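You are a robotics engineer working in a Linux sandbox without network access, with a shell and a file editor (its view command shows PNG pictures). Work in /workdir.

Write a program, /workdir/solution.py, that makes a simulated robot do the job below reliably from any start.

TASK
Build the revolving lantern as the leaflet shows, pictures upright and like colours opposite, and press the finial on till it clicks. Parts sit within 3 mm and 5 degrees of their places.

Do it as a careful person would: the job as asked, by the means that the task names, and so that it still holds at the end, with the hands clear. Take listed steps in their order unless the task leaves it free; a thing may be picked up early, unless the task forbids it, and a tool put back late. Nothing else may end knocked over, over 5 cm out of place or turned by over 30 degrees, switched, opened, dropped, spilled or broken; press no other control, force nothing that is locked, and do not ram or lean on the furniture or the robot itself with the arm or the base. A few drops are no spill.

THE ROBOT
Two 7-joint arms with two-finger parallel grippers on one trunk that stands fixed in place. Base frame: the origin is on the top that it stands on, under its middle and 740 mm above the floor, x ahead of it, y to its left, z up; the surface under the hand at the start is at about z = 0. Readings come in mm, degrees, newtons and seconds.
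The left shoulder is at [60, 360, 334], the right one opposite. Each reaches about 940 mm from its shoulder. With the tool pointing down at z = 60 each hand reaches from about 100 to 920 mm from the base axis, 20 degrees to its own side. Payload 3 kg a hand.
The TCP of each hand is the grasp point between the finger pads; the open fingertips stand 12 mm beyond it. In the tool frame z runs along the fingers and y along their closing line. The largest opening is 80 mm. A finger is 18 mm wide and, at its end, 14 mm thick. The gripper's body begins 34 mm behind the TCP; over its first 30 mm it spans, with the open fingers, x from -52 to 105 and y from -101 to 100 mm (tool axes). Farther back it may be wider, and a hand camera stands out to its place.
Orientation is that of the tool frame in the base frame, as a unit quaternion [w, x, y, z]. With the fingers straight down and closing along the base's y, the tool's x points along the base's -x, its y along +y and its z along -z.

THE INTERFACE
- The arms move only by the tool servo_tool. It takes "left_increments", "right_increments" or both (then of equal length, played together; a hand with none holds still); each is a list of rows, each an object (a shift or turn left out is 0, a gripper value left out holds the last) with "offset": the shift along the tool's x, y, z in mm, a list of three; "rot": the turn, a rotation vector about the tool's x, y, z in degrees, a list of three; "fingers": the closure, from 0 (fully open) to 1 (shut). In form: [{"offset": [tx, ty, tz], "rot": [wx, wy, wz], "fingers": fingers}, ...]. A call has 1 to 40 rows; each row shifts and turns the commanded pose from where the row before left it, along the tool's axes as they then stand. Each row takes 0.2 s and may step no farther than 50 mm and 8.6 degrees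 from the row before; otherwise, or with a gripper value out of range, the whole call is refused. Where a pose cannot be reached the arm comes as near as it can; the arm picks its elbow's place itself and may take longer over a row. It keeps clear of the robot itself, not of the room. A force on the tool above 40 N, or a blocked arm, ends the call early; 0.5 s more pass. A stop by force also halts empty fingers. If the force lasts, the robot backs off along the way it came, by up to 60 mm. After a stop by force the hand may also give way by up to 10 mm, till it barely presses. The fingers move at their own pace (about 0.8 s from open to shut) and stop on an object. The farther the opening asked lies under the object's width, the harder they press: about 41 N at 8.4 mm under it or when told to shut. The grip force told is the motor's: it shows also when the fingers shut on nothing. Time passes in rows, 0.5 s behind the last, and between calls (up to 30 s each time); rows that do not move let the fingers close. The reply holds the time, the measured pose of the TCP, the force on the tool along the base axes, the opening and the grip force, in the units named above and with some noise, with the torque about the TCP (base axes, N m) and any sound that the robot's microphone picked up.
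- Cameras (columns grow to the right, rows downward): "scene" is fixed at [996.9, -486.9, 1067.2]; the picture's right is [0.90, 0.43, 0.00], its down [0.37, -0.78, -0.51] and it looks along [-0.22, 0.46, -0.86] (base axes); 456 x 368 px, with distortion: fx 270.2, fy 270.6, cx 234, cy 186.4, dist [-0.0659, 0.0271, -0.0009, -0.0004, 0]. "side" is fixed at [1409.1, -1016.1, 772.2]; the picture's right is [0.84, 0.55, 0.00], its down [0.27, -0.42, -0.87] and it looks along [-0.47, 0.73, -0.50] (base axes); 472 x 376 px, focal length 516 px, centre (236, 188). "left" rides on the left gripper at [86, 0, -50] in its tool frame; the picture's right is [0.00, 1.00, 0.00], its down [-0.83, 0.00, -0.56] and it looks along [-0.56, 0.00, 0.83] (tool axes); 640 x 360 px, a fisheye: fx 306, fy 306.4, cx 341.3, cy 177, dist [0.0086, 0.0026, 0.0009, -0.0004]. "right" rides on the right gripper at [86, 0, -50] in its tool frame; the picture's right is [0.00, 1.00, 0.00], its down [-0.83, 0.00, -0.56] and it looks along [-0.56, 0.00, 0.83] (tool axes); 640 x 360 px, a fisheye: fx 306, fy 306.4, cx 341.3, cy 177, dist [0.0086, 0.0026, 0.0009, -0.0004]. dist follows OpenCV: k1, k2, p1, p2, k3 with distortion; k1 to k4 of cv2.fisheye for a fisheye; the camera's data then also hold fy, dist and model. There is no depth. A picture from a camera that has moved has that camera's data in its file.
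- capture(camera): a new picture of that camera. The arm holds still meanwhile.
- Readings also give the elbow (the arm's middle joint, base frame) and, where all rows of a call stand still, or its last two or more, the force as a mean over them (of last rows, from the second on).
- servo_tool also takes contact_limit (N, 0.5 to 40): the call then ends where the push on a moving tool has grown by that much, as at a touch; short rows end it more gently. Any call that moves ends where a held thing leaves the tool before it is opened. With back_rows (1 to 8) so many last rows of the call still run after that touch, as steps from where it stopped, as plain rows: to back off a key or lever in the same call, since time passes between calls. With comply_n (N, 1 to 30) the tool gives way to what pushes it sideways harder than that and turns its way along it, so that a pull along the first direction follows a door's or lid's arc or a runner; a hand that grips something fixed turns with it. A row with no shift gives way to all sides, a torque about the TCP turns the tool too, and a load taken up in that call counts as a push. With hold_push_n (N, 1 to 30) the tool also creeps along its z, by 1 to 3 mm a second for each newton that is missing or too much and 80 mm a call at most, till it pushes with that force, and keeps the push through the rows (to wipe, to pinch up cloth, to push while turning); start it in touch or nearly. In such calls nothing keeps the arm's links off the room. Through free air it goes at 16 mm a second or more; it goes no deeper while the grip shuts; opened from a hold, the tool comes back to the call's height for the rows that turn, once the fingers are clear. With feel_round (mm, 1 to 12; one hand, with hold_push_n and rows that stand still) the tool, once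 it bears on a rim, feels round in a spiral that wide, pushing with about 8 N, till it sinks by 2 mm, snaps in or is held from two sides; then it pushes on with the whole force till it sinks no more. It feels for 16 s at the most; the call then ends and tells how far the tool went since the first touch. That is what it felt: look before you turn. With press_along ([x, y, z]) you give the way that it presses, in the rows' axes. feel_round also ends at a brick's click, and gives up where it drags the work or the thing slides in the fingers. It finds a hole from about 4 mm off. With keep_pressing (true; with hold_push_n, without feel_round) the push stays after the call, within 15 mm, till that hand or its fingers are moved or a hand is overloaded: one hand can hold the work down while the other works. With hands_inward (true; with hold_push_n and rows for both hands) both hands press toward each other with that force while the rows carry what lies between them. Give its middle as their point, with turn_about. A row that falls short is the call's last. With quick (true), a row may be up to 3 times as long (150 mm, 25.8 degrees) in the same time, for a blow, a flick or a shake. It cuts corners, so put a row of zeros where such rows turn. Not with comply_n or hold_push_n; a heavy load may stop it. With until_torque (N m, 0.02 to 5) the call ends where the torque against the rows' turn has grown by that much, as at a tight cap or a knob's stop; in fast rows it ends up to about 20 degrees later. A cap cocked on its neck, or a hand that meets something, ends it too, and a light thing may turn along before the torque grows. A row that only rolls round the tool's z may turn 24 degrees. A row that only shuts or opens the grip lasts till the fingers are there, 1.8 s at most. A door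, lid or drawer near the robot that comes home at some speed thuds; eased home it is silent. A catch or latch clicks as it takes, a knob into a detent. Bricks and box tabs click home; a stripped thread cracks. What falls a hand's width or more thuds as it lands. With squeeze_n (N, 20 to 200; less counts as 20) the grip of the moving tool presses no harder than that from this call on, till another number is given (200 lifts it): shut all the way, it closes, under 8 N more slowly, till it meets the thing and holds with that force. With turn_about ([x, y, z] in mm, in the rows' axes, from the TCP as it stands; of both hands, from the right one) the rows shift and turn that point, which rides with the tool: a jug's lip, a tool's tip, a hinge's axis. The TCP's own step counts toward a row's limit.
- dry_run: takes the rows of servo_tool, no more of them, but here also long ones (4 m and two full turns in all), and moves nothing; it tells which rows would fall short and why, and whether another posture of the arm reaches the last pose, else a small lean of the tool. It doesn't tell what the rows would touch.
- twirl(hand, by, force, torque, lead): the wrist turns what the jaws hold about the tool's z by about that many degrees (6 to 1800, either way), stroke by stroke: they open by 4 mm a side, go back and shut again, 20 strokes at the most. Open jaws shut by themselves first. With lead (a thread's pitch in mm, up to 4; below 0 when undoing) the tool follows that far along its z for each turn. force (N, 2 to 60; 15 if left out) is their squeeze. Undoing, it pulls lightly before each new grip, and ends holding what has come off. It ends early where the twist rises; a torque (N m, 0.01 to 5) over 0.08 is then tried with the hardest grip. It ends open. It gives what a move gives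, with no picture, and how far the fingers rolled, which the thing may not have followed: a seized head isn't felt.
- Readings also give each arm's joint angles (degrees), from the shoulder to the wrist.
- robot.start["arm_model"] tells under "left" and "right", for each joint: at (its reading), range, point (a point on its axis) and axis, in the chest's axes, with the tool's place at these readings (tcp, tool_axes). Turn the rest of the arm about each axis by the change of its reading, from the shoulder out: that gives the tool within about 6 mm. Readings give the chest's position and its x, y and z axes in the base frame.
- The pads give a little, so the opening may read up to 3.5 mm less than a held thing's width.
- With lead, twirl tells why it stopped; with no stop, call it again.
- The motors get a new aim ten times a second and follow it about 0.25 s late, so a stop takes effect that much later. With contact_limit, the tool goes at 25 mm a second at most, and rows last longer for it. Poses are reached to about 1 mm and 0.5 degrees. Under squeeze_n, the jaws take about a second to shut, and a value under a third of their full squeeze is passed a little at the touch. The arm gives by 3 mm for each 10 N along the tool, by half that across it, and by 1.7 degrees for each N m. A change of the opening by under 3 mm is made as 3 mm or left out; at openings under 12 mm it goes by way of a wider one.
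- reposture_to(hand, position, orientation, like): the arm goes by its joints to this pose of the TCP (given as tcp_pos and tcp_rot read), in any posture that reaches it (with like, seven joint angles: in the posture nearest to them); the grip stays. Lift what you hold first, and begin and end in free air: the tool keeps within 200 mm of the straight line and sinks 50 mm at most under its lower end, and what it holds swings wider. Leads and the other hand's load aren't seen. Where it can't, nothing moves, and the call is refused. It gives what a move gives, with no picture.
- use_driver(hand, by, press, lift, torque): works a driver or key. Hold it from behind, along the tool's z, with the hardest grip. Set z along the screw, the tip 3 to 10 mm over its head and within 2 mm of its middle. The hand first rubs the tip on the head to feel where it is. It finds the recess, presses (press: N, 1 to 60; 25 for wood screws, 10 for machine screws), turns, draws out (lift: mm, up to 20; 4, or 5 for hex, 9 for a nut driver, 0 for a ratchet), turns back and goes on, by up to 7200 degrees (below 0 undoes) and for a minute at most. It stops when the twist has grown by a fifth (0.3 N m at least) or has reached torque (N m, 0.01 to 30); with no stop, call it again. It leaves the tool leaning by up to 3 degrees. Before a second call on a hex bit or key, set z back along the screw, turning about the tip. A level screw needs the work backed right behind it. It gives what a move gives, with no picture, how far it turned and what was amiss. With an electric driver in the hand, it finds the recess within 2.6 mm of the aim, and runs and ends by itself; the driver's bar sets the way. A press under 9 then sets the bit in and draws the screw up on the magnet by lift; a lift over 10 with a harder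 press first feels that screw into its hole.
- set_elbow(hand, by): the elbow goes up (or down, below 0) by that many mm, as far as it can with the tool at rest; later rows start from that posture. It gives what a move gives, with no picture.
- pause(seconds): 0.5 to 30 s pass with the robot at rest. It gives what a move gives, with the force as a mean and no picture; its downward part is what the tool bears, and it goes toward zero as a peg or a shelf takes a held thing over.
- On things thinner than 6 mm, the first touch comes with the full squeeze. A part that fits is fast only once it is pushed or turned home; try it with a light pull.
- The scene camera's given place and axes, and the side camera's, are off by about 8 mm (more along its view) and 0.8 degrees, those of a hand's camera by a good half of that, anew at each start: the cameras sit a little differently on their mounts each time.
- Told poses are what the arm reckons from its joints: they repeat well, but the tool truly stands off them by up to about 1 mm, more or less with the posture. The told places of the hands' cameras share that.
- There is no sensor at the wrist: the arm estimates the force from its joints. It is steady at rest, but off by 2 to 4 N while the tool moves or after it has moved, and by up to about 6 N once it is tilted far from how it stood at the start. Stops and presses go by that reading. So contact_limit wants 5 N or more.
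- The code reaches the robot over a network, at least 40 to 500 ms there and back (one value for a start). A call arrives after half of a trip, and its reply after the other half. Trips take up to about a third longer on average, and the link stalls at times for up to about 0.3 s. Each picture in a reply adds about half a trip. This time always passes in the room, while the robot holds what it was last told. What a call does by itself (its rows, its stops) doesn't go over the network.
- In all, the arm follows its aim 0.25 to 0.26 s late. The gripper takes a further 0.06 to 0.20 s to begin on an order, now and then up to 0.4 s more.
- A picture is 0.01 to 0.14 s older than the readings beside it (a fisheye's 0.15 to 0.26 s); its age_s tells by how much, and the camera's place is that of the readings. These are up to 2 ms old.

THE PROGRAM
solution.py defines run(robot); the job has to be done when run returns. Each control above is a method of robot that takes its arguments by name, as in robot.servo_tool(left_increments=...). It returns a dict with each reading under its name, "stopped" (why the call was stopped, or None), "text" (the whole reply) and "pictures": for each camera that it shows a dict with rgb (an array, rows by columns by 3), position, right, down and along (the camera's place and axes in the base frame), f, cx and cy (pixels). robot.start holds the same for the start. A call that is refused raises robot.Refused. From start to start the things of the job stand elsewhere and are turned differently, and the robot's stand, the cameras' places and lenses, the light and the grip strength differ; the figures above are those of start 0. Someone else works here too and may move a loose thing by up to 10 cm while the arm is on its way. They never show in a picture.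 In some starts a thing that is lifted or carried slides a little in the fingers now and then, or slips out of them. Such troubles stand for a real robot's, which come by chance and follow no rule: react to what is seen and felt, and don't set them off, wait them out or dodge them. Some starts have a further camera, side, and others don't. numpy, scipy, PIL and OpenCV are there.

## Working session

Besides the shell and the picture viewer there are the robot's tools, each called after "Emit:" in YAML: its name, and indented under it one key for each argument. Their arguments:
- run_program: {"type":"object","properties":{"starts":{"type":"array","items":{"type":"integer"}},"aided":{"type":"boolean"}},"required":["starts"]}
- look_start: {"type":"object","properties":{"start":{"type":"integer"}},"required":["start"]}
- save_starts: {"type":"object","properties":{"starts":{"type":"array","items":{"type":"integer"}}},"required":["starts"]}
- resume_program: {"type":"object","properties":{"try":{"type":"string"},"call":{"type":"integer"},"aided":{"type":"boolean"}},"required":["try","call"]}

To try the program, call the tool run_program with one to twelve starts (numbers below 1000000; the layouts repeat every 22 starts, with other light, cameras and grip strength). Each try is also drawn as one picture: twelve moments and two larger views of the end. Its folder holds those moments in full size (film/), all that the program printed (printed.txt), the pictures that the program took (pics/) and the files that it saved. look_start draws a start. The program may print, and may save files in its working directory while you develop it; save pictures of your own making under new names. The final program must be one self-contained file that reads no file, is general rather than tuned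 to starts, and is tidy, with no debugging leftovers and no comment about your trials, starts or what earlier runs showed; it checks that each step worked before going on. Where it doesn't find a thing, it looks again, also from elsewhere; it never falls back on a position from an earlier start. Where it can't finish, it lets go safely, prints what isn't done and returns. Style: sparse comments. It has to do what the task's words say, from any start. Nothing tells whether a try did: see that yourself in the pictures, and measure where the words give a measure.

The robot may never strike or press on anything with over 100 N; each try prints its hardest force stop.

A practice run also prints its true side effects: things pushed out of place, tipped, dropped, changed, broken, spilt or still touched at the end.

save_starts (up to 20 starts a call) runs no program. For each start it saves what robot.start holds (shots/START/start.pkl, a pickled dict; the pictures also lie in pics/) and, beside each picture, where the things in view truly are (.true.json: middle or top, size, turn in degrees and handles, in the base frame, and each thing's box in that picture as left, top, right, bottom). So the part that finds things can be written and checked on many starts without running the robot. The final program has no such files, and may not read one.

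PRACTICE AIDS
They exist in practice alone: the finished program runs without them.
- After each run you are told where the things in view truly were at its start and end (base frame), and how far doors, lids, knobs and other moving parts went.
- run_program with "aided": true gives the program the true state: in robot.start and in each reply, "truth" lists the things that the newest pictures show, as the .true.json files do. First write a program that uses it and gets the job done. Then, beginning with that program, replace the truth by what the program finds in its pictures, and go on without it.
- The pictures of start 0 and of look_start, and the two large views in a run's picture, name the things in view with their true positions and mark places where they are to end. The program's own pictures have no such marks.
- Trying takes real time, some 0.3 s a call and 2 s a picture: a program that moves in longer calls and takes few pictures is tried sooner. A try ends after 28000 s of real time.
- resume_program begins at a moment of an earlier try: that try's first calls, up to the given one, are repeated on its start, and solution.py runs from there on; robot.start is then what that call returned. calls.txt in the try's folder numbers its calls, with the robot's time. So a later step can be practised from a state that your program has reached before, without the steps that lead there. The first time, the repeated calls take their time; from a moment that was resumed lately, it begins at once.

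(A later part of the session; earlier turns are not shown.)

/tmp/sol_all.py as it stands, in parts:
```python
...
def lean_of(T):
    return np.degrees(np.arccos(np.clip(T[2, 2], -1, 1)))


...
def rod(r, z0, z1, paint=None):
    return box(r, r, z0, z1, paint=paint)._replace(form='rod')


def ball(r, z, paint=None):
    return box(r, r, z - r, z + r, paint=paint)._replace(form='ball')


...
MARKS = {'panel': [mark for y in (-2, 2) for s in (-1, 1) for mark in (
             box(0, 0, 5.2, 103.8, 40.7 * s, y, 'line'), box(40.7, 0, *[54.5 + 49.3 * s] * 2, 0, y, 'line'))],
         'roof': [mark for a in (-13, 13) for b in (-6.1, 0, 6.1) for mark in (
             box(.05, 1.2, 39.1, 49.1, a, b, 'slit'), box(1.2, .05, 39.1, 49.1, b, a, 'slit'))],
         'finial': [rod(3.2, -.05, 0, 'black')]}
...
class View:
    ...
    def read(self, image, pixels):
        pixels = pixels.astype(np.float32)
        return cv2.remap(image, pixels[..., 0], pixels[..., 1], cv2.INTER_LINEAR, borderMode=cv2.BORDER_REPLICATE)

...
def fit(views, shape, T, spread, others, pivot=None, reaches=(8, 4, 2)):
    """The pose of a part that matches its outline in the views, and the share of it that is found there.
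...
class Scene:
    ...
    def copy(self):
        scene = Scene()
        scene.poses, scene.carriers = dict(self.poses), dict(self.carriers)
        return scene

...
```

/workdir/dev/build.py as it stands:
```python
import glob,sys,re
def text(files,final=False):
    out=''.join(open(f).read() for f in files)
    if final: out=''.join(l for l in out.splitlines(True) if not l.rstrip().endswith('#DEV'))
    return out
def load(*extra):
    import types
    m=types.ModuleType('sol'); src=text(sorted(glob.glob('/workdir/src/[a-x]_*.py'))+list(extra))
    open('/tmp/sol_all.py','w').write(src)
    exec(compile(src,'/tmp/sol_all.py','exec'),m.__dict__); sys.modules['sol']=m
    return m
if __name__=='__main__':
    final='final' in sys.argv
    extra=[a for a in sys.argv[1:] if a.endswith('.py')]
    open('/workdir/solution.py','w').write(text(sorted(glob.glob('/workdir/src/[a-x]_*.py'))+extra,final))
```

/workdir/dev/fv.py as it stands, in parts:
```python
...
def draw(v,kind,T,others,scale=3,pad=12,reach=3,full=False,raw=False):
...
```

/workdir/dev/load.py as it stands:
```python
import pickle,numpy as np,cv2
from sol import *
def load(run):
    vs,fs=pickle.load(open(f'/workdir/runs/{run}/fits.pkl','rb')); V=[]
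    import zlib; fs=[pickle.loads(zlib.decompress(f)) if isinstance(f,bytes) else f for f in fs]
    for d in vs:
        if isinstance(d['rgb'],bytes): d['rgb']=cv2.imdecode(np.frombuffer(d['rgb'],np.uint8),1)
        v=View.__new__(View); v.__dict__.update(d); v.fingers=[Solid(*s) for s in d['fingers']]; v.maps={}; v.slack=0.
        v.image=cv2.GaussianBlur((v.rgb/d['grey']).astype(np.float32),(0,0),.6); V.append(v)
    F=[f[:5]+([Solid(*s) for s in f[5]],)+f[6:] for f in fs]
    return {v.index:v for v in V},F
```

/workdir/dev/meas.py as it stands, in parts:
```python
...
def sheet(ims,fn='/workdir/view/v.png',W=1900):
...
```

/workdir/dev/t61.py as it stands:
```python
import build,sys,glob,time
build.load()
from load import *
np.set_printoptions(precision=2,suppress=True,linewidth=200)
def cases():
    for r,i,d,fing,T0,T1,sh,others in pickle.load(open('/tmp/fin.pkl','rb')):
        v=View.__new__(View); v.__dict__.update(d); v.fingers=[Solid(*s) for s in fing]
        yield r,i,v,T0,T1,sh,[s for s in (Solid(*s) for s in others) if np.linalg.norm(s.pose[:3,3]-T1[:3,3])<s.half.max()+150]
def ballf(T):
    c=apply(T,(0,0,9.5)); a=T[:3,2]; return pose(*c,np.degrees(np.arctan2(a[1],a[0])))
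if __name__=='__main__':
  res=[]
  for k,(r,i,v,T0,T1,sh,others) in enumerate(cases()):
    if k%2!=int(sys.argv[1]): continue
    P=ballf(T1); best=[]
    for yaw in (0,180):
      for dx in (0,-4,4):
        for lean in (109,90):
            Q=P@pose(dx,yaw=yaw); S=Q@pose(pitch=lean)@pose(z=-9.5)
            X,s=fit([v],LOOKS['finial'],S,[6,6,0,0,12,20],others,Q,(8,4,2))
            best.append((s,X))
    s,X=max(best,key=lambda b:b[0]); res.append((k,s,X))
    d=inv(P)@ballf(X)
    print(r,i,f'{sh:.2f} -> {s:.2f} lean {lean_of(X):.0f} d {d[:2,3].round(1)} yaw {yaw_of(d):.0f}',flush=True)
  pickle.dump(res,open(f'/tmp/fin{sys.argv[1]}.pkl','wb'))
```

```bash
cd /workdir; for r in 060_start103 060_start114 060_start115 060_start116 060_start118 060_start119 060_start121 059_start75 059_start91 048_start77; do echo "## $r"; awk '/^JOB finial/{p=1} p' runs/$r/log.txt | grep "fit .* finial" | awk '{n++; print}' | awk 'NR==1{print; next} NR<=12{ if ($0 ~ /share 0.[4-9]/ && c++<3) print}' | cut -c1-150; done; grep -h -A8 '"finial"' shots/*/*scene*.true.json shots/*/pics/*scene*.true.json 2>/dev/null | head -30
```

```text
## 060_start103
  fit 810 finial v[140] share 0.85 d[ 0.64 -0.22  0.    0.   -0.    1.38] at [ 760.46 -289.92   13.59] yaw 90.4 lean 109.0
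  fit 814 finial v[141, 142] share 0.56 d[ 0.11  0.01  0.2  -0.   -0.01  0.  ] at [ 615.49 -151.2   223.18] yaw 111.4 lean 0.3
  fit 820 finial v[141, 142] share 0.62 d[-3.13  0.04 -1.77 -0.    0.66 -0.  ] at [ 615.73 -151.82  222.87] yaw 111.4 lean 0.6
  fit 821 finial v[141, 142] share 0.58 d[ 0.43  0.02 -0.09 -0.    0.84 -0.  ] at [ 615.71 -151.79  222.91] yaw 111.4 lean 0.8
## 060_start114
  fit 821 finial v[134] share 0.78 d[-0.84  0.21 -0.   -0.   -0.    0.5 ] at [ 768.45 -141.6    13.59] yaw 42.6 lean 109.0
  fit 825 finial v[135, 136] share 0.77 d[-0.65 -0.1   0.12  0.01 -0.18 -0.01] at [572.32  -6.71 224.71] yaw 154.5 lean 0.2
  fit 831 finial v[135, 136] share 0.71 d[-4.36 -0.09 -1.49  0.   -1.16 -0.01] at [571.93  -6.52 224.87] yaw 154.5 lean 1.1
  fit 832 finial v[135, 136] share 0.77 d[-0.82 -0.13  0.25  0.   -0.72 -0.  ] at [572.04  -6.55 224.88] yaw 154.5 lean 0.6
## 060_start115
  fit 856 finial v[146] share 0.83 d[-0.88 -0.04 -0.    0.   -0.    0.58] at [ 825.9  -261.8    13.59] yaw 60.4 lean 109.0
  fit 860 finial v[147, 148] share 0.65 d[-0.36 -0.02  0.03  0.   -0.05 -0.  ] at [715.27 -63.16 222.09] yaw 98.8 lean 0.7
  fit 867 finial v[147, 148] share 0.66 d[-1.03  0.02  0.52  0.   -0.52 -0.  ] at [715.11 -62.32 222.55] yaw 98.8 lean 1.1
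  fit 868 finial v[147, 148] share 0.65 d[ 2.42  0.02  2.34  0.   -0.49 -0.  ] at [715.07 -62.15 222.65] yaw 98.8 lean 1.1
## 060_start116
  fit 853 finial v[166] share 0.79 d[ 0.19  0.08 -0.    0.   -0.    1.2 ] at [853.92 292.72  13.59] yaw -60.1 lean 109.0
  fit 857 finial v[167, 168] share 0.69 d[ 0.31 -0.06  0.07  0.    0.03 -0.  ] at [654.03  48.23 222.33] yaw -119.4 lean 0.7
  fit 862 finial v[167, 168] share 0.40 d[-6.06 -0.05 -2.75  0.   -3.67 -0.  ] at [653.25  46.77 221.78] yaw -119.4 lean 3.2
  fit 863 finial v[167, 168] share 0.69 d[-3.15 -0.09 -1.75  0.    0.12 -0.  ] at [654.12  48.42 222.23] yaw -119.4 lean 0.7
## 060_start118
  fit 842 finial v[142] share 0.84 d[ 1.24  0.21 -0.   -0.    0.    1.01] at [818.88 198.72  13.59] yaw -93.6 lean 109.0
  fit 846 finial v[143, 144] share 0.65 d[-0.24  0.08 -0.05 -0.    0.    0.  ] at [623.89  98.78 222.88] yaw -117.8 lean 0.4
  fit 852 finial v[143, 144] share 0.67 d[-4.17  0.08 -1.11 -0.    1.47  0.  ] at [623.97  98.91 222.79] yaw -117.8 lean 1.4
  fit 853 finial v[143, 144] share 0.66 d[-0.46  0.09  0.2  -0.    1.37  0.  ] at [623.93  98.82 222.86] yaw -117.8 lean 1.3
## 060_start119
  fit 1026 finial v[164] share 0.87 d[-1.2  -0.72 -0.    0.    0.    0.15] at [ 764.07 -201.07   13.59] yaw 59.8 lean 109.0
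  fit 1030 finial v[165, 166] share 0.64 d[-0.03 -0.08  0.82  0.   -0.05  0.  ] at [699.24 -13.94 220.65] yaw 84.7 lean 0.6
  fit 1035 finial v[165, 166] share 0.43 d[-7.63  0.12 -1.36 -0.   -1.82  0.  ] at [699.19 -12.62 220.72] yaw 84.7 lean 1.1
  fit 1036 finial v[165, 166] share 0.69 d[-4.39 -0.03 -0.12 -0.   -0.99  0.  ] at [699.29 -12.99 221.16] yaw 84.7 lean 0.3
## 060_start121
  fit 882 finial v[148] share 0.83 d[ 0.28 -0.16 -0.    0.   -0.    0.23] at [ 759.83 -171.26   13.59] yaw 90.5 lean 109.0
  fit 886 finial v[149, 150] share 0.64 d[-0.66  0.14  0.3  -0.01 -0.18  0.01] at [701.53  -2.06 223.36] yaw 82.2 lean 0.5
  fit 892 finial v[149, 150] share 0.61 d[-4.38  0.16 -1.34 -0.01 -0.87  0.01] at [701.59  -1.74 223.51] yaw 82.2 lean 1.0
  fit 893 finial v[149, 150] share 0.62 d[-0.84  0.15  0.46 -0.   -0.68  0.  ] at [701.57  -1.71 223.51] yaw 82.2 lean 0.9
## 059_start75
  fit 1040 finial v[166] share 0.82 d[ 0.16  0.88 -0.   -0.    0.    0.05] at [ 763.84 -203.29   13.59] yaw 60.7 lean 109.0
  fit 1044 finial v[167, 168] share 0.61 d[ 0.27  1.12  0.49 -0.03 -0.    0.03] at [697.39 -12.24 222.71] yaw 83.5 lean 0.4
  fit 1049 finial v[167, 168] share 0.44 d[-4.51  0.2  -1.71 -0.   -0.62  0.  ] at [698.29 -12.55 220.03] yaw 83.5 lean 1.1
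  fit 1050 finial v[167, 168] share 0.57 d[-2.72  1.08 -1.44 -0.03  0.84  0.03] at [697.3  -13.32 222.08] yaw 83.5 lean 0.4
## 059_start91
  fit 838 finial v[138] share 0.83 d[-0.36 -0.02 -0.    0.   -0.    0.31] at [ 755.16 -198.83   13.59] yaw 107.4 lean 109.0
  fit 842 finial v[139, 140] share 0.77 d[ 0.92 -0.58  0.57  0.02 -0.05 -0.02] at [647.4  -58.26 222.05] yaw -26.1 lean 0.4
  fit 847 finial v[139, 140] share 0.77 d[-5.94 -0.59 -3.18  0.02 -1.01 -0.02] at [647.33 -58.25 221.98] yaw -26.1 lean 0.6
  fit 848 finial v[139, 140] share 0.76 d[-2.39 -0.62 -1.39  0.02 -0.96 -0.02] at [647.34 -58.28 221.99] yaw -26.1 lean 0.6
## 048_start77
{"time_s": 0.0, "things": [{"name": "lantern base", "centre": [571.0, 37.0, 11.0], "size": [140.0, 140.0, 22.0], "yaw": 76.0, "tilt": 0, "foot_top_z": [0.0, 22.0], "box": [176, 158, 219, 197]}, {"name": "lantern light", "centre": [854.0, 60.0, 9.0], "size": [40.0, 40.0, 18.0], "yaw": 71.0, "tilt": 0, "foot_top_z": [0.0, 18.0], "box": [252, 192, 262, 201]}, {"name": "spindle", "centre": [762.0, 134.0, 47.0], "size": [14.0, 14.0, 81.0], "yaw": 79.0, "tilt": 0, "foot_top_z": [6.0, 87.0]}, {"name": "paper drum", "centre": [709.0, -18.0, 36.0], "size": [68.0, 68.0, 72.0], "yaw": -92.0, "tilt": 0, "foot_top_z": [0.0, 72.0], "box": [211, 186, 227, 205]}, {"name": "grooved post", "centre": [769.0, 173.0, 73.0], "size": [16.0, 16.0, 132.0], "yaw": 79.0, "tilt": 0, "foot_top_z": [7.0, 139.0], "box": [248, 153, 254, 171]}, {"name": "grooved post", "centre": [777.0, 212.0, 73.0], "size": [16.0, 16.0, 132.0], "yaw": 79.0, "tilt": 0, "foot_top_z": [7.0, 139.0], "box": [253, 147, 259, 165]}, {"name": "grooved post", "centre": [784.0, 252.0, 73.0], "size": [16.0, 16.0, 132.0], "yaw": 79.0, "tilt": 0, "foot_top_z": [7.0, 139.0], "box": [258, 141, 264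, 160]}, {"name": "grooved post", "centre": [792.0, 291.0, 73.0], "size": [16.0, 16.0, 132.0], "yaw": 79.0, "tilt": 0, "foot_top_z": [7.0, 139.0], "box": [262, 136, 268, 154]}, {"name": "yellow lantern panel", "centre": [813.0, 439.0, 63.0], "size": [96.0, 4.0, 109.0], "yaw": 100.0, "tilt": 2, "foot_top_z": [8.0, 117.0], "box": [277, 112, 284, 141]}, {"name": "pink lantern panel", "centre": [779.0, 433.0, 63.0], "size": [96.0, 4.0, 109.0], "yaw": 100.0, "tilt": 2, "foot_top_z": [8.0, 117.0], "box": [269, 110, 278, 139]}, {"name": "yellow lantern panel", "centre": [742.0, 427.0, 63.0], "size": [96.0, 4.0, 109.0], "yaw": 100.0, "tilt": 2, "foot_top_z": [8.0, 117.0], "box": [262, 109, 270, 138]}, {"name": "pink lantern panel", "centre": [705.0, 421.0, 63.0], "size": [96.0, 4.0, 109.0], "yaw": 100.0, "tilt": 2, "foot_top_z": [8.0, 117.0], "box": [255, 107, 262, 136]}, {"name": "top frame", "centre": [827.0, -371.0, 16.0], "size": [140.0, 140.0, 12.0], "yaw": -76.0, "tilt": 6, "foot_top_z": [0.0, 32.0], "box": [181, 262, 226, 309]}, {"name": "lantern roof", "centre": [762.0, -202.0, 31.0], "size": [126.0, 126.0, 62.0], "yaw": 88.0, "tilt": 0, "foot_top_z": [0.0, 62.0], "box": [188, 219, 231, 260]}, {"name": "finial", "centre": [905.0, -173.0, 9.0], "size": [21.0, 21.0, 30.0], "yaw": 166.0, "tilt": 109, "foot_top_z": [-6.0, 24.0], "box": [243, 245, 249, 252]}, {"name": "beater", "centre": [405.0, -194.0, 63.0], "size": [16.0, 16.0, 118.0], "yaw": -90.0, "tilt": 2, "foot_top_z": [4.0, 122.0]}]}
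--
{"time_s": 0.0, "things": [{"name": "lantern base", "centre": [765.0, -9.0, 11.0], "size": [140.0, 140.0, 22.0], "yaw": 83.0, "tilt": 0, "foot_top_z": [0.0, 22.0], "box": [216, 188, 262, 227]}, {"name": "lantern light", "centre": [638.0, 82.0, 9.0], "size": [40.0, 40.0, 18.0], "yaw": 44.0, "tilt": 0, "foot_top_z": [0.0, 18.0], "box": [224, 177, 232, 186]}, {"name": "spindle", "centre": [732.0, 145.0, 47.0], "size": [14.0, 14.0, 81.0], "yaw": 89.0, "tilt": 0, "foot_top_z": [6.0, 87.0], "box": [250, 170, 254, 182]}, {"name": "paper drum", "centre": [841.0, 147.0, 36.0], "size": [68.0, 68.0, 72.0], "yaw": -82.0, "tilt": 0, "foot_top_z": [0.0, 72.0], "box": [264, 179, 281, 199]}, {"name": "grooved post", "centre": [733.0, 185.0, 73.0], "size": [16.0, 16.0, 132.0], "yaw": 89.0, "tilt": 0, "foot_top_z": [7.0, 139.0], "box": [255, 156, 261, 177]}, {"name": "grooved post", "centre": [734.0, 225.0, 73.0], "size": [16.0, 16.0, 132.0], "yaw": 89.0, "tilt": 0, "foot_top_z": [7.0, 139.0], "box": [260, 152, 266, 172]}, {"name": "grooved post", "centre": [735.0, 265.0, 73.0], "size": [16.0, 16.0, 132.0], "yaw": 89.0, "tilt": 0, "foot_top_z": [7.0, 139.0], "box": [264, 147, 270, 167]}, {"name": "grooved post", "centre": [736.0, 305.0, 73.0], "size": [16.0, 16.0, 132.0], "yaw": 89.0, "tilt": 0, "foot_top_z": [7.0, 139.0], "box": [268, 142, 274, 163]}, {"name": "yellow lantern panel", "centre": [852.0, 419.0, 63.0], "size": [96.0, 4.0, 109.0], "yaw": 105.0, "tilt": 2, "foot_top_z": [8.0, 117.0], "box": [299, 137, 307, 166]}, {"name": "pink lantern panel", "centre": [820.0, 410.0, 63.0], "size": [96.0, 4.0, 109.0], "yaw": 105.0, "tilt": 2, "foot_top_z": [8.0, 117.0], "box": [291, 136, 301, 164]}, {"name": "yellow lantern panel", "centre": [783.0, 400.0, 63.0], "size": [96.0, 4.0, 109.0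], "yaw": 105.0, "tilt": 2, "foot_top_z": [8.0, 117.0], "box": [284, 134, 293, 162]}, {"name": "pink lantern panel", "centre": [746.0, 391.0, 63.0], "size": [96.0, 4.0, 109.0], "yaw": 105.0, "tilt": 2, "foot_top_z": [8.0, 117.0], "box": [277, 132, 286, 161]}, {"name": "top frame", "centre": [812.0, -425.0, 14.0], "size": [140.0, 140.0, 12.0], "yaw": -26.0, "tilt": 6, "foot_top_z": [0.0, 28.0], "box": [157, 264, 209, 317]}, {"name": "lantern roof", "centre": [737.0, -217.0, 31.0], "size": [126.0, 126.0, 62.0], "yaw": 97.0, "tilt": 0, "foot_top_z": [0.0, 62.0], "box": [182, 218, 225, 257]}, {"name": "finial", "centre": [629.0, -47.0, 9.0], "size": [21.0, 21.0, 30.0], "yaw": -27.0, "tilt": 109, "foot_top_z": [-6.0, 24.0], "box": [206, 194, 211, 201]}, {"name": "beater", "centre": [405.0, -194.0, 63.0], "size": [16.0, 16.0, 118.0], "yaw": -90.0, "tilt": 2, "foot_top_z": [4.0, 122.0]}]}
--
{"time_s": 0.0, "things": [{"name": "lantern base", "centre": [670.0, -1.0, 11.0], "size": [140.0, 140.0, 22.0], "yaw": -83.0, "tilt": 0, "foot_top_z": [0.0, 22.0], "box": [187, 177, 231, 211]}, {"name": "lantern light", "centre": [829.0, 328.0, 9.0], "size": [40.0, 40.0, 18.0], "yaw": 37.0, "tilt": 0, "foot_top_z": [0.0, 18.0], "box": [270, 150, 279, 157]}, {"name": "spindle", "centre": [709.0, 134.0, 47.0], "size": [14.0, 14.0, 81.0], "yaw": 83.0, "tilt": 0, "foot_top_z": [6.0, 87.0], "box": [231, 161, 234, 174]}, {"name": "paper drum", "centre": [837.0, 229.0, 36.0], "size": [68.0, 68.0, 72.0], "yaw": -146.0, "tilt": 0, "foot_top_z": [0.0, 72.0], "box": [260, 155, 277, 175]}, {"name": "grooved post", "centre": [714.0, 173.0, 73.0], "size": [16.0, 16.0, 132.0], "yaw": 83.0, "tilt": 0, "foot_top_z": [7.0, 139.0], "box": [234, 145, 239, 168]}, {"name": "grooved post", "centre": [719.0, 213.0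, 73.0], "size": [16.0, 16.0, 132.0], "yaw": 83.0, "tilt": 0, "foot_top_z": [7.0, 139.0], "box": [239, 139, 244, 163]}, {"name": "grooved post", "centre": [724.0, 253.0, 73.0], "size": [16.0, 16.0, 132.0], "yaw": 83.0, "tilt": 0, "foot_top_z": [7.0, 139.0], "box": [243, 134, 249, 158]}, {"name": "grooved post", "centre": [729.0, 292.0, 73.0], "size": [16.0, 16.0, 132.0], "yaw": 83.0, "tilt": 0, "foot_top_z": [7.0, 139.0], "box": [248, 129, 254, 152]}, {"name": "yellow lantern panel", "centre": [873.0, 449.0, 63.0], "size": [96.0, 4.0, 109.0], "yaw": 103.0, "tilt": 2, "foot_top_z": [8.0, 117.0], "box": [291, 115, 295, 147]}, {"name": "pink lantern panel", "centre": [840.0, 442.0, 63.0], "size": [96.0, 4.0, 109.0], "yaw": 103.0, "tilt": 2, "foot_top_z": [8.0, 117.0], "box": [282, 114, 289, 145]}, {"name": "yellow lantern panel", "centre": [803.0, 433.0, 63.0], "size": [96.0, 4.0, 109.0], "yaw": 103.0, "tilt": 2, "foot_top_z": [8.0, 117.0], "box": [274, 113, 280, 145]}, {"name": "pink lantern panel", "centre": [766.0, 425.0, 63.0], "size": [96.0, 4.0, 109.0], "yaw": 103.0, "tilt": 2, "foot_top_z": [8.0, 117.0], "box": [265, 112, 272, 144]}, {"name": "top frame", "centre": [838.0, -427.0, 14.0], "size": [140.0, 140.0, 12.0], "yaw": -94.0, "tilt": 6, "foot_top_z": [0.0, 28.0], "box": [169, 271, 230, 328]}, {"name": "lantern roof", "centre": [743.0, -200.0, 31.0], "size": [126.0, 126.0, 62.0], "yaw": 89.0, "tilt": 0, "foot_top_z": [0.0, 62.0], "box": [180, 218, 228, 255]}, {"name": "finial", "centre": [900.0, -238.0, 9.0], "size": [21.0, 21.0, 30.0], "yaw": 71.0, "tilt": 109, "foot_top_z": [-6.0, 24.0], "box": [237, 256, 244, 263]}, {"name": "lantern leaflet", "centre": [556.0, -374.0, 133.0], "size": [420.0, 193.0, 265.0], "yaw": 88.0, "tilt": 0, "foot_top_z": [0.0, 265.0], "box":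 [56, 169, 188, 320]}]}
--
{"time_s": 0.0, "things": [{"name": "lantern base", "centre": [700.0, -3.0, 11.0], "size": [140.0, 140.0, 22.0], "yaw": 83.0, "tilt": 0, "foot_top_z": [0.0, 22.0], "box": [187, 151, 236, 186]}, {"name": "lantern light", "centre": [890.0, 178.0, 9.0], "size": [40.0, 40.0, 18.0], "yaw": -149.0, "tilt": 0, "foot_top_z": [0.0, 18.0], "box": [266, 146, 275, 155]}, {"name": "spindle", "centre": [780.0, 156.0, 47.0], "size": [14.0, 14.0, 81.0], "yaw": 99.0, "tilt": 0, "foot_top_z": [6.0, 87.0], "box": [243, 132, 246, 148]}, {"name": "paper drum", "centre": [882.0, 291.0, 36.0], "size": [68.0, 68.0, 72.0], "yaw": 148.0, "tilt": 0, "foot_top_z": [0.0, 72.0], "box": [267, 122, 285, 141]}, {"name": "grooved post", "centre": [774.0, 196.0, 73.0], "size": [16.0, 16.0, 132.0], "yaw": 99.0, "tilt": 0, "foot_top_z": [7.0, 139.0], "box": [243, 116, 249, 142]}, {"name": "grooved post", "centre": [768.0, 235.0, 73.0], "size": [16.0, 16.0, 132.0], "yaw": 99.0, "tilt": 0, "foot_top_z": [7.0, 139.0], "box": [246, 111, 250, 136]}, {"name": "grooved post", "centre": [762.0, 275.0, 73.0], "size": [16.0, 16.0, 132.0], "yaw": 99.0, "tilt": 0, "foot_top_z": [7.0, 139.0], "box": [248, 106, 252, 130]}, {"name": "grooved post", "centre": [756.0, 314.0, 73.0], "size": [16.0, 16.0, 132.0], "yaw": 99.0, "tilt": 0, "foot_top_z": [7.0, 139.0], "box": [249, 100, 253, 125]}, {"name": "yellow lantern panel", "centre": [831.0, 402.0, 63.0], "size": [96.0, 4.0, 109.0], "yaw": 90.0, "tilt": 2, "foot_top_z": [8.0, 117.0], "box": [267, 94, 275, 125]}, {"name": "pink lantern panel", "centre": [797.0, 402.0, 63.0], "size": [96.0, 4.0, 109.0], "yaw": 90.0, "tilt": 2, "foot_top_z": [8.0, 117.0], "box": [260, 93, 269, 124]}, {"name": "yellow lantern panel", "centre": [759.0, 403.0, 63.0], "size":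 [96.0, 4.0, 109.0], "yaw": 90.0, "tilt": 2, "foot_top_z": [8.0, 117.0], "box": [252, 91, 261, 122]}, {"name": "pink lantern panel", "centre": [721.0, 403.0, 63.0], "size": [96.0, 4.0, 109.0], "yaw": 90.0, "tilt": 2, "foot_top_z": [8.0, 117.0], "box": [244, 89, 253, 118]}, {"name": "top frame", "centre": [795.0, -473.0, 13.0], "size": [140.0, 140.0, 12.0], "yaw": 22.0, "tilt": 6, "foot_top_z": [0.0, 26.0], "box": [151, 257, 205, 308]}, {"name": "lantern roof", "centre": [748.0, -184.0, 31.0], "size": [126.0, 126.0, 62.0], "yaw": 91.0, "tilt": 0, "foot_top_z": [0.0, 62.0], "box": [181, 186, 228, 222]}, {"name": "finial", "centre": [572.0, 96.0, 9.0], "size": [21.0, 21.0, 30.0], "yaw": -172.0, "tilt": 109, "foot_top_z": [-6.0, 24.0], "box": [190, 142, 197, 148]}, {"name": "lantern leaflet", "centre": [551.0, -315.0, 133.0], "size": [420.0, 193.0, 265.0], "yaw": 88.0, "tilt": 0, "foot_top_z": [0.0, 265.0], "box": [41, 126, 190, 283]}]}
< truncated lines 54-65 >
...0, 409.0, 63.0], "size": [96.0, 4.0, 109.0], "yaw": 86.0, "tilt": 2, "foot_top_z": [8.0, 117.0], "box": [241, 221, 266, 261]}, {"name": "pink lantern panel", "centre": [715.0, 412.0, 63.0], "size": [96.0, 4.0, 109.0], "yaw": 86.0, "tilt": 2, "foot_top_z": [8.0, 117.0], "box": [249, 215, 273, 255]}, {"name": "top frame", "centre": [790.0, -425.0, 15.0], "size": [140.0, 140.0, 12.0], "yaw": -165.0, "tilt": 7, "foot_top_z": [0.0, 31.0], "box": [77, 163, 123, 182]}, {"name": "lantern roof", "centre": [778.0, -154.0, 31.0], "size": [126.0, 126.0, 62.0], "yaw": -88.0, "tilt": 0, "foot_top_z": [0.0, 62.0], "box": [116, 181, 161, 206]}, {"name": "finial", "centre": [827.0, -32.0, 9.0], "size": [21.0, 21.0, 30.0], "yaw": 174.0, "tilt": 109, "foot_top_z": [-6.0, 24.0], "box": [142, 208, 151, 214]}, {"name": "beater", "centre":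 [405.0, -194.0, 63.0], "size": [16.0, 16.0, 118.0], "yaw": -90.0, "tilt": 2, "foot_top_z": [4.0, 122.0], "box": [195, 137, 198, 157]}]}
--
{"time_s": 0.0, "things": [{"name": "lantern base", "centre": [713.0, 13.0, 11.0], "size": [140.0, 140.0, 22.0], "yaw": 87.0, "tilt": 0, "foot_top_z": [0.0, 22.0], "box": [200, 185, 256, 230]}, {"name": "lantern light", "centre": [883.0, 262.0, 9.0], "size": [40.0, 40.0, 18.0], "yaw": -40.0, "tilt": 0, "foot_top_z": [0.0, 18.0], "box": [306, 193, 318, 204]}, {"name": "spindle", "centre": [764.0, 134.0, 47.0], "size": [14.0, 14.0, 81.0], "yaw": 103.0, "tilt": 0, "foot_top_z": [6.0, 87.0], "box": [261, 181, 266, 197]}, {"name": "paper drum", "centre": [870.0, -4.0, 36.0], "size": [68.0, 68.0, 72.0], "yaw": 20.0, "tilt": 0, "foot_top_z": [0.0, 72.0], "box": [244, 219, 266, 246]}, {"name": "grooved post", "centre": [755.0, 173.0, 73.0], "size": [16.0, 16.0, 132.0], "yaw": 103.0, "tilt": 0, "foot_top_z": [7.0, 139.0], "box": [266, 163, 275, 191]}, {"name": "grooved post", "centre": [746.0, 212.0, 73.0], "size": [16.0, 16.0, 132.0], "yaw": 103.0, "tilt": 0, "foot_top_z": [7.0, 139.0], "box": [273, 157, 281, 185]}, {"name": "grooved post", "centre": [738.0, 251.0, 73.0], "size": [16.0, 16.0, 132.0], "yaw": 103.0, "tilt": 0, "foot_top_z": [7.0, 139.0], "box": [279, 151, 287, 179]}, {"name": "grooved post", "centre": [729.0, 290.0, 73.0], "size": [16.0, 16.0, 132.0], "yaw": 103.0, "tilt": 0, "foot_top_z": [7.0, 139.0], "box": [284, 145, 293, 173]}, {"name": "yellow lantern panel", "centre": [826.0, 394.0, 63.0], "size": [96.0, 4.0, 109.0], "yaw": 72.0, "tilt": 2, "foot_top_z": [8.0, 117.0], "box": [313, 148, 339, 178]}, {"name": "pink lantern panel", "centre": [794.0, 404.0, 63.0], "size": [96.0, 4.0, 109.0], "yaw": 72.0, "tilt": 2, "foot_top_z":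 [8.0, 117.0], "box": [307, 143, 335, 171]}, {"name": "yellow lantern panel", "centre": [757.0, 416.0, 63.0], "size": [96.0, 4.0, 109.0], "yaw": 72.0, "tilt": 2, "foot_top_z": [8.0, 117.0], "box": [302, 137, 329, 165]}, {"name": "pink lantern panel", "centre": [721.0, 427.0, 63.0], "size": [96.0, 4.0, 109.0], "yaw": 72.0, "tilt": 2, "foot_top_z": [8.0, 117.0], "box": [298, 132, 323, 159]}, {"name": "top frame", "centre": [815.0, -333.0, 18.0], "size": [140.0, 140.0, 12.0], "yaw": 175.0, "tilt": 0, "foot_top_z": [12.0, 24.0], "box": [126, 253, 192, 316]}, {"name": "lantern roof", "centre": [759.0, -158.0, 31.0], "size": [126.0, 126.0, 62.0], "yaw": -103.0, "tilt": 0, "foot_top_z": [0.0, 62.0], "box": [170, 219, 222, 263]}, {"name": "finial", "centre": [890.0, 160.0, 9.0], "size": [21.0, 21.0, 30.0], "yaw": 156.0, "tilt": 109, "foot_top_z": [-6.0, 24.0], "box": [291, 211, 299, 219]}, {"name": "gift box leaflet", "centre": [551.0, 820.0, 133.0], "size": [420.0, 193.0, 265.0], "yaw": 90.0, "tilt": 0, "foot_top_z": [0.0, 265.0], "box": [303, 34, 377, 131]}]}
--
{"time_s": 0.0, "things": [{"name": "lantern base", "centre": [794.0, 111.0, 11.0], "size": [140.0, 140.0, 22.0], "yaw": 94.0, "tilt": 0, "foot_top_z": [0.0, 22.0], "box": [217, 188, 261, 223]}, {"name": "lantern light", "centre": [918.0, 142.0, 9.0], "size": [40.0, 40.0, 18.0], "yaw": 132.0, "tilt": 0, "foot_top_z": [0.0, 18.0], "box": [268, 202, 278, 212]}, {"name": "spindle", "centre": [726.0, 223.0, 47.0], "size": [14.0, 14.0, 81.0], "yaw": 90.0, "tilt": 0, "foot_top_z": [6.0, 87.0], "box": [231, 167, 234, 181]}, {"name": "paper drum", "centre": [855.0, 261.0, 36.0], "size": [68.0, 68.0, 72.0], "yaw": -66.0, "tilt": 0, "foot_top_z": [0.0, 72.0], "box": [256, 169, 274, 191]}, {"name": "grooved post", "centre": [726.0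, 263.0, 73.0], "size": [16.0, 16.0, 132.0], "yaw": 90.0, "tilt": 0, "foot_top_z": [7.0, 139.0], "box": [233, 151, 238, 176]}, {"name": "grooved post", "centre": [727.0, 303.0, 73.0], "size": [16.0, 16.0, 132.0], "yaw": 90.0, "tilt": 0, "foot_top_z": [7.0, 139.0], "box": [237, 146, 242, 170]}, {"name": "grooved post", "centre": [727.0, 343.0, 73.0], "size": [16.0, 16.0, 132.0], "yaw": 90.0, "tilt": 0, "foot_top_z": [7.0, 139.0], "box": [240, 140, 244, 164]}, {"name": "grooved post", "centre": [727.0, 383.0, 73.0], "size": [16.0, 16.0, 132.0], "yaw": 90.0, "tilt": 0, "foot_top_z": [7.0, 139.0], "box": [243, 135, 248, 159]}, {"name": "yellow lantern panel", "centre": [839.0, 493.0, 63.0], "size": [96.0, 4.0, 109.0], "yaw": 85.0, "tilt": 2, "foot_top_z": [8.0, 117.0], "box": [271, 125, 280, 156]}, {"name": "pink lantern panel", "centre": [805.0, 496.0, 63.0], "size": [96.0, 4.0, 109.0], "yaw": 85.0, "tilt": 2, "foot_top_z": [8.0, 117.0], "box": [263, 124, 274, 154]}, {"name": "yellow lantern panel", "centre": [767.0, 499.0, 63.0], "size": [96.0, 4.0, 109.0], "yaw": 85.0, "tilt": 2, "foot_top_z": [8.0, 117.0], "box": [255, 122, 266, 152]}, {"name": "pink lantern panel", "centre": [730.0, 503.0, 63.0], "size": [96.0, 4.0, 109.0], "yaw": 85.0, "tilt": 2, "foot_top_z": [8.0, 117.0], "box": [248, 120, 258, 150]}, {"name": "top frame", "centre": [849.0, -279.0, 14.0], "size": [140.0, 140.0, 12.0], "yaw": 7.0, "tilt": 6, "foot_top_z": [0.0, 28.0], "box": [185, 272, 243, 329]}, {"name": "lantern roof", "centre": [558.0, 139.0, 31.0], "size": [126.0, 126.0, 62.0], "yaw": 76.0, "tilt": 0, "foot_top_z": [0.0, 62.0], "box": [170, 172, 209, 201]}, {"name": "finial", "centre": [872.0, -45.0, 9.0], "size": [21.0, 21.0, 30.0], "yaw": -98.0, "tilt": 109, "foot_top_z": [-6.0, 24.0], "box": [244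, 236, 251, 245]}, {"name": "lantern leaflet", "centre": [595.0, -250.0, 133.0], "size": [420.0, 193.0, 265.0], "yaw": 86.0, "tilt": 0, "foot_top_z": [0.0, 265.0], "box": [52, 171, 203, 341]}]}
--
{"time_s": 0.0, "things": [{"name": "lantern base", "centre": [687.0, -79.0, 11.0], "size": [140.0, 140.0, 22.0], "yaw": 96.0, "tilt": 0, "foot_top_z": [0.0, 22.0], "box": [143, 180, 188, 208]}, {"name": "lantern light", "centre": [847.0, -47.0, 9.0], "size": [40.0, 40.0, 18.0], "yaw": -130.0, "tilt": 0, "foot_top_z": [0.0, 18.0], "box": [134, 208, 144, 216]}, {"name": "spindle", "centre": [728.0, 48.0, 47.0], "size": [14.0, 14.0, 81.0], "yaw": 98.0, "tilt": 0, "foot_top_z": [6.0, 87.0], "box": [175, 192, 180, 208]}, {"name": "paper drum", "centre": [868.0, 45.0, 36.0], "size": [68.0, 68.0, 72.0], "yaw": -163.0, "tilt": 0, "foot_top_z": [0.0, 72.0], "box": [137, 209, 158, 232]}, {"name": "grooved post", "centre": [723.0, 87.0, 73.0], "size": [16.0, 16.0, 132.0], "yaw": 98.0, "tilt": 0, "foot_top_z": [7.0, 139.0], "box": [180, 183, 188, 211]}, {"name": "grooved post", "centre": [717.0, 127.0, 73.0], "size": [16.0, 16.0, 132.0], "yaw": 98.0, "tilt": 0, "foot_top_z": [7.0, 139.0], "box": [188, 186, 196, 215]}, {"name": "grooved post", "centre": [712.0, 167.0, 73.0], "size": [16.0, 16.0, 132.0], "yaw": 98.0, "tilt": 0, "foot_top_z": [7.0, 139.0], "box": [196, 190, 204, 218]}, {"name": "grooved post", "centre": [707.0, 206.0, 73.0], "size": [16.0, 16.0, 132.0], "yaw": 98.0, "tilt": 0, "foot_top_z": [7.0, 139.0], "box": [205, 193, 212, 217]}, {"name": "yellow lantern panel", "centre": [859.0, 366.0, 63.0], "size": [96.0, 4.0, 109.0], "yaw": 120.0, "tilt": 2, "foot_top_z": [8.0, 117.0], "box": [193, 236, 224, 268]}, {"name": "pink lantern panel", "centre": [830.0, 349.0, 63.0], "size":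 [96.0, 4.0, 109.0], "yaw": 120.0, "tilt": 2, "foot_top_z": [8.0, 117.0], "box": [196, 230, 227, 260]}, {"name": "yellow lantern panel", "centre": [797.0, 330.0, 63.0], "size": [96.0, 4.0, 109.0], "yaw": 120.0, "tilt": 2, "foot_top_z": [8.0, 117.0], "box": [200, 223, 230, 252]}, {"name": "pink lantern panel", "centre": [765.0, 311.0, 63.0], "size": [96.0, 4.0, 109.0], "yaw": 120.0, "tilt": 2, "foot_top_z": [8.0, 117.0], "box": [203, 216, 232, 245]}, {"name": "top frame", "centre": [815.0, -462.0, 14.0], "size": [140.0, 140.0, 12.0], "yaw": 92.0, "tilt": 6, "foot_top_z": [0.0, 28.0], "box": [76, 162, 117, 186]}, {"name": "lantern roof", "centre": [794.0, -278.0, 31.0], "size": [126.0, 126.0, 62.0], "yaw": 14.0, "tilt": 0, "foot_top_z": [0.0, 62.0], "box": [100, 176, 141, 197]}, {"name": "finial", "centre": [812.0, -167.0, 9.0], "size": [21.0, 21.0, 30.0], "yaw": 159.0, "tilt": 109, "foot_top_z": [-6.0, 24.0], "box": [126, 195, 134, 200]}, {"name": "beater", "centre": [405.0, -294.0, 63.0], "size": [16.0, 16.0, 118.0], "yaw": -90.0, "tilt": 2, "foot_top_z": [4.0, 122.0], "box": [182, 136, 185, 156]}]}
--
{"time_s": 0.0, "things": [{"name": "lantern base", "centre": [737.0, 15.0, 11.0], "size": [140.0, 140.0, 22.0], "yaw": 89.0, "tilt": 0, "foot_top_z": [0.0, 22.0], "box": [217, 184, 275, 225]}, {"name": "lantern light", "centre": [878.0, -51.0, 9.0], "size": [40.0, 40.0, 18.0], "yaw": -69.0, "tilt": 0, "foot_top_z": [0.0, 18.0], "box": [261, 226, 275, 239]}, {"name": "spindle", "centre": [708.0, 139.0, 47.0], "size": [14.0, 14.0, 81.0], "yaw": 66.0, "tilt": 0, "foot_top_z": [6.0, 87.0], "box": [260, 165, 264, 182]}, {"name": "paper drum", "centre": [887.0, 97.0, 36.0], "size": [68.0, 68.0, 72.0], "yaw": 122.0, "tilt": 0, "foot_top_z": [0.0, 72.0], "box": [286, 192, 309, 219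]}, {"name": "grooved post", "centre": [725.0, 176.0, 73.0], "size": [16.0, 16.0, 132.0], "yaw": 66.0, "tilt": 0, "foot_top_z": [7.0, 139.0], "box": [269, 150, 277, 180]}, {"name": "grooved post", "centre": [741.0, 213.0, 73.0], "size": [16.0, 16.0, 132.0], "yaw": 66.0, "tilt": 0, "foot_top_z": [7.0, 139.0], "box": [278, 147, 287, 178]}, {"name": "grooved post", "centre": [757.0, 249.0, 73.0], "size": [16.0, 16.0, 132.0], "yaw": 66.0, "tilt": 0, "foot_top_z": [7.0, 139.0], "box": [288, 145, 296, 174]}, {"name": "grooved post", "centre": [773.0, 286.0, 73.0], "size": [16.0, 16.0, 132.0], "yaw": 66.0, "tilt": 0, "foot_top_z": [7.0, 139.0], "box": [296, 143, 305, 172]}, {"name": "yellow lantern panel", "centre": [817.0, 433.0, 63.0], "size": [96.0, 4.0, 109.0], "yaw": 101.0, "tilt": 2, "foot_top_z": [8.0, 117.0], "box": [325, 132, 337, 168]}, {"name": "pink lantern panel", "centre": [784.0, 427.0, 63.0], "size": [96.0, 4.0, 109.0], "yaw": 101.0, "tilt": 2, "foot_top_z": [8.0, 117.0], "box": [316, 130, 329, 164]}, {"name": "yellow lantern panel", "centre": [747.0, 420.0, 63.0], "size": [96.0, 4.0, 109.0], "yaw": 101.0, "tilt": 2, "foot_top_z": [8.0, 117.0], "box": [306, 128, 320, 162]}, {"name": "pink lantern panel", "centre": [709.0, 413.0, 63.0], "size": [96.0, 4.0, 109.0], "yaw": 101.0, "tilt": 2, "foot_top_z": [8.0, 117.0], "box": [297, 125, 311, 159]}, {"name": "top frame", "centre": [841.0, -395.0, 14.0], "size": [140.0, 140.0, 12.0], "yaw": 1.0, "tilt": 6, "foot_top_z": [0.0, 28.0], "box": [136, 263, 215, 333]}, {"name": "lantern roof", "centre": [753.0, -187.0, 31.0], "size": [126.0, 126.0, 62.0], "yaw": -85.0, "tilt": 0, "foot_top_z": [0.0, 62.0], "box": [178, 216, 237, 259]}, {"name": "finial", "centre": [888.0, 223.0, 9.0], "size": [21.0, 21.0, 30.0], "yaw": -118.0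, "tilt": 109, "foot_top_z": [-6.0, 24.0], "box": [313, 188, 322, 196]}, {"name": "lantern leaflet", "centre": [547.0, -370.0, 133.0], "size": [420.0, 193.0, 265.0], "yaw": 87.0, "tilt": 0, "foot_top_z": [0.0, 265.0], "box": [8, 132, 190, 300]}]}
--
{"time_s": 0.0, "things": [{"name": "lantern base", "centre": [727.0, 5.0, 11.0], "size": [140.0, 140.0, 22.0], "yaw": 6.0, "tilt": 0, "foot_top_z": [0.0, 22.0], "box": [194, 180, 237, 219]}, {"name": "lantern light", "centre": [849.0, 8.0, 9.0], "size": [40.0, 40.0, 18.0], "yaw": 155.0, "tilt": 0, "foot_top_z": [0.0, 18.0], "box": [232, 209, 242, 218]}, {"name": "spindle", "centre": [719.0, 130.0, 47.0], "size": [14.0, 14.0, 81.0], "yaw": 84.0, "tilt": 0, "foot_top_z": [6.0, 87.0]}, {"name": "paper drum", "centre": [909.0, 425.0, 36.0], "size": [68.0, 68.0, 72.0], "yaw": -100.0, "tilt": 0, "foot_top_z": [0.0, 72.0], "box": [292, 152, 309, 170]}, {"name": "grooved post", "centre": [723.0, 169.0, 73.0], "size": [16.0, 16.0, 132.0], "yaw": 84.0, "tilt": 0, "foot_top_z": [7.0, 139.0], "box": [236, 158, 241, 176]}, {"name": "grooved post", "centre": [727.0, 209.0, 73.0], "size": [16.0, 16.0, 132.0], "yaw": 84.0, "tilt": 0, "foot_top_z": [7.0, 139.0], "box": [242, 153, 247, 172]}, {"name": "grooved post", "centre": [731.0, 249.0, 73.0], "size": [16.0, 16.0, 132.0], "yaw": 84.0, "tilt": 0, "foot_top_z": [7.0, 139.0], "box": [247, 148, 253, 167]}, {"name": "grooved post", "centre": [735.0, 289.0, 73.0], "size": [16.0, 16.0, 132.0], "yaw": 84.0, "tilt": 0, "foot_top_z": [7.0, 139.0], "box": [253, 143, 259, 162]}, {"name": "yellow lantern panel", "centre": [830.0, 391.0, 63.0], "size": [96.0, 4.0, 109.0], "yaw": 86.0, "tilt": 2, "foot_top_z": [8.0, 117.0], "box": [277, 139, 292, 165]}, {"name": "pink lantern panel", "centre": [797.0,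 394.0, 63.0], "size": [96.0, 4.0, 109.0], "yaw": 86.0, "tilt": 2, "foot_top_z": [8.0, 117.0], "box": [271, 136, 287, 161]}, {"name": "yellow lantern panel", "centre": [759.0, 397.0, 63.0], "size": [96.0, 4.0, 109.0], "yaw": 86.0, "tilt": 2, "foot_top_z": [8.0, 117.0], "box": [265, 131, 281, 157]}, {"name": "pink lantern panel", "centre": [721.0, 400.0, 63.0], "size": [96.0, 4.0, 109.0], "yaw": 86.0, "tilt": 2, "foot_top_z": [8.0, 117.0], "box": [259, 128, 275, 153]}, {"name": "top frame", "centre": [811.0, -438.0, 15.0], "size": [140.0, 140.0, 12.0], "yaw": 62.0, "tilt": 5, "foot_top_z": [0.0, 30.0], "box": [130, 263, 177, 314]}, {"name": "lantern roof", "centre": [831.0, -187.0, 31.0], "size": [126.0, 126.0, 62.0], "yaw": 125.0, "tilt": 0, "foot_top_z": [0.0, 62.0], "box": [185, 228, 220, 259]}, {"name": "finial", "centre": [894.0, -57.0, 9.0], "size": [21.0, 21.0, 30.0], "yaw": -55.0, "tilt": 109, "foot_top_z": [-6.0, 24.0], "box": [233, 226, 238, 234]}, {"name": "beater", "centre": [405.0, -194.0, 63.0], "size": [16.0, 16.0, 118.0], "yaw": -90.0, "tilt": 2, "foot_top_z": [4.0, 122.0]}]}
--
```

```bash
cd /workdir/dev; cat > t62.py <<'E'
from t61 import *
from fv import draw
from meas import sheet
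ims=[]
for r,i,v,T0,T1,sh,others in cases():
    if (r,i) in [('047_start36',0),('60_start121',0),('60_start121',879),('60_start103',1),('60_start116',826),('60_start116',813),('60_start116',845),('60_start119',1021)]:
        ims.append(draw(v,'finial',T1,others,5))
sheet(ims,W=1600)
E
python t62.py
```

```text
(no output)
```

View /workdir/view/v.png

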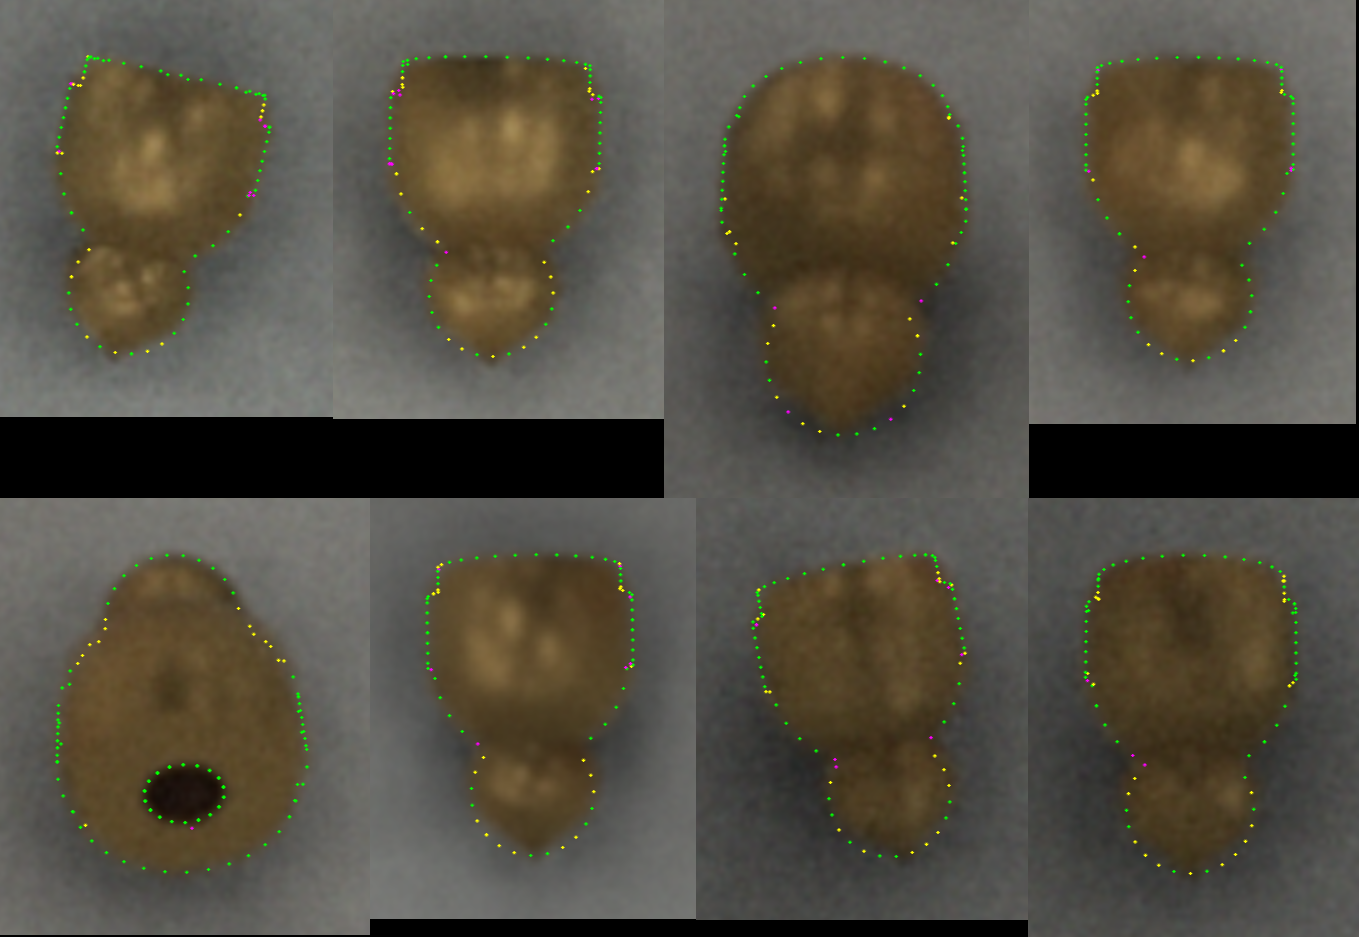

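```bash
cd /workdir/dev; cat > t63.py <<'E'
from t61 import *
C=list(cases()); first={}; last={}
for k,c in enumerate(C):
    first.setdefault(c[0],k) if c[1]<100 or c[0] not in first else 0
    last[c[0]]=k
ks=sorted(set(first.values())|set(last.values())); ks=[k for k in ks if C[k][5]>.55]
C=[C[k] for k in ks]; print(len(C))
def shape(p): return [ball(p[0],p[1],'wood'),ball(p[2],p[3],'wood'),ball(p[4],p[5],'wood'),rod(p[6],0,p[7],'wood'),rod(p[8],p[9],p[10],'wood')]+MARKS['finial']
def score(p,free=0):
    out=[]
    for r,i,v,T0,T1,sh,others in C:
        X,s=fit([v],shape(p),T1,[6,6,0,0,free,20],others,ballf(T1),(3,2)); out.append((s,lean_of(X)))
    return np.array(out)
p=np.array([9.6,9.65,6.3,21.6,3.,26,9.3,2.5,10.2,3,10]); best=score(p)[:,0].mean(); print(best,np.mean([c[5] for c in C]))
for step in (.6,.3,.3):
  for j in range(len(p)):
    for s in (step,-step):
        ok=False
        while True:
            q=p.copy(); q[j]+=s; b=score(q)[:,0].mean()
            if b>best+.001: p,best,ok=q,b,True
            else: break
        if ok: break
  print(p,best,flush=True)
print(score(p,12)[:,1].round())
E
time python t63.py
```

```text
47
0.8503958985692727 0.7898023529466442
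[10.2   9.05  6.3  21.6   3.   26.    9.3   4.3  10.2   2.4   8.8 ] 0.9159626425922011
[10.2   9.05  6.3  21.6   3.   26.    9.3   4.3  10.2   2.4   8.8 ] 0.9159626425922011
[10.2   9.05  6.3  21.6   3.   26.    9.3   4.3  10.2   2.4   8.8 ] 0.9159626425922011
[109. 111. 108. 112. 111. 109. 113. 113. 108. 109. 112. 112. 110. 109. 110. 109. 107. 109. 108. 109. 108. 110. 112. 108. 110. 109. 113. 108. 111. 106. 110. 109. 111. 113. 111. 107. 111. 112. 110.
 108. 105. 109. 112. 111. 110. 110. 112.]
real	1m21.115s
user	1m20.776s
sys	0m0.509s
```

```bash
cd /workdir/dev; python - <<'E'
s=open('t63.py').read()
s=s.replace("ball(p[0],p[1],'wood')","ball(p[0],p[0]+.05+abs(p[1]),'wood')").replace("[9.6,9.65,6.3,21.6,3.,26,9.3,2.5,10.2,3,10]","[9.6,0,6.3,21.6,3.,26,9.3,4.3,10.2,2.4,10]")
open('t63.py','w').write(s)
E
time python t63.py
```

```text
47
0.8604114257150614 0.7898023529466442
[10.2  0.   6.3 21.6  3.  26.   9.3  3.7 10.2  2.4 10. ] 0.8733893849957503
[ 9.9  0.   6.6 21.3  3.  26.   9.3  3.4 10.2  2.4 10. ] 0.9054985200749847
[ 9.9  0.   6.6 21.3  3.  26.   9.3  3.4 10.2  2.4 10. ] 0.9054985200749847
[110. 109. 109. 109. 111. 109. 109. 110. 108. 108. 109. 109. 110. 108. 108. 107. 108. 108. 107. 108. 109. 111. 108. 107. 108. 108. 109. 107. 108. 107. 108. 109. 108. 107. 108. 107. 108. 109. 109.
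 108. 106. 108. 109. 112. 109. 108. 109.]
real	1m20.049s
user	1m19.604s
sys	0m0.529s
```

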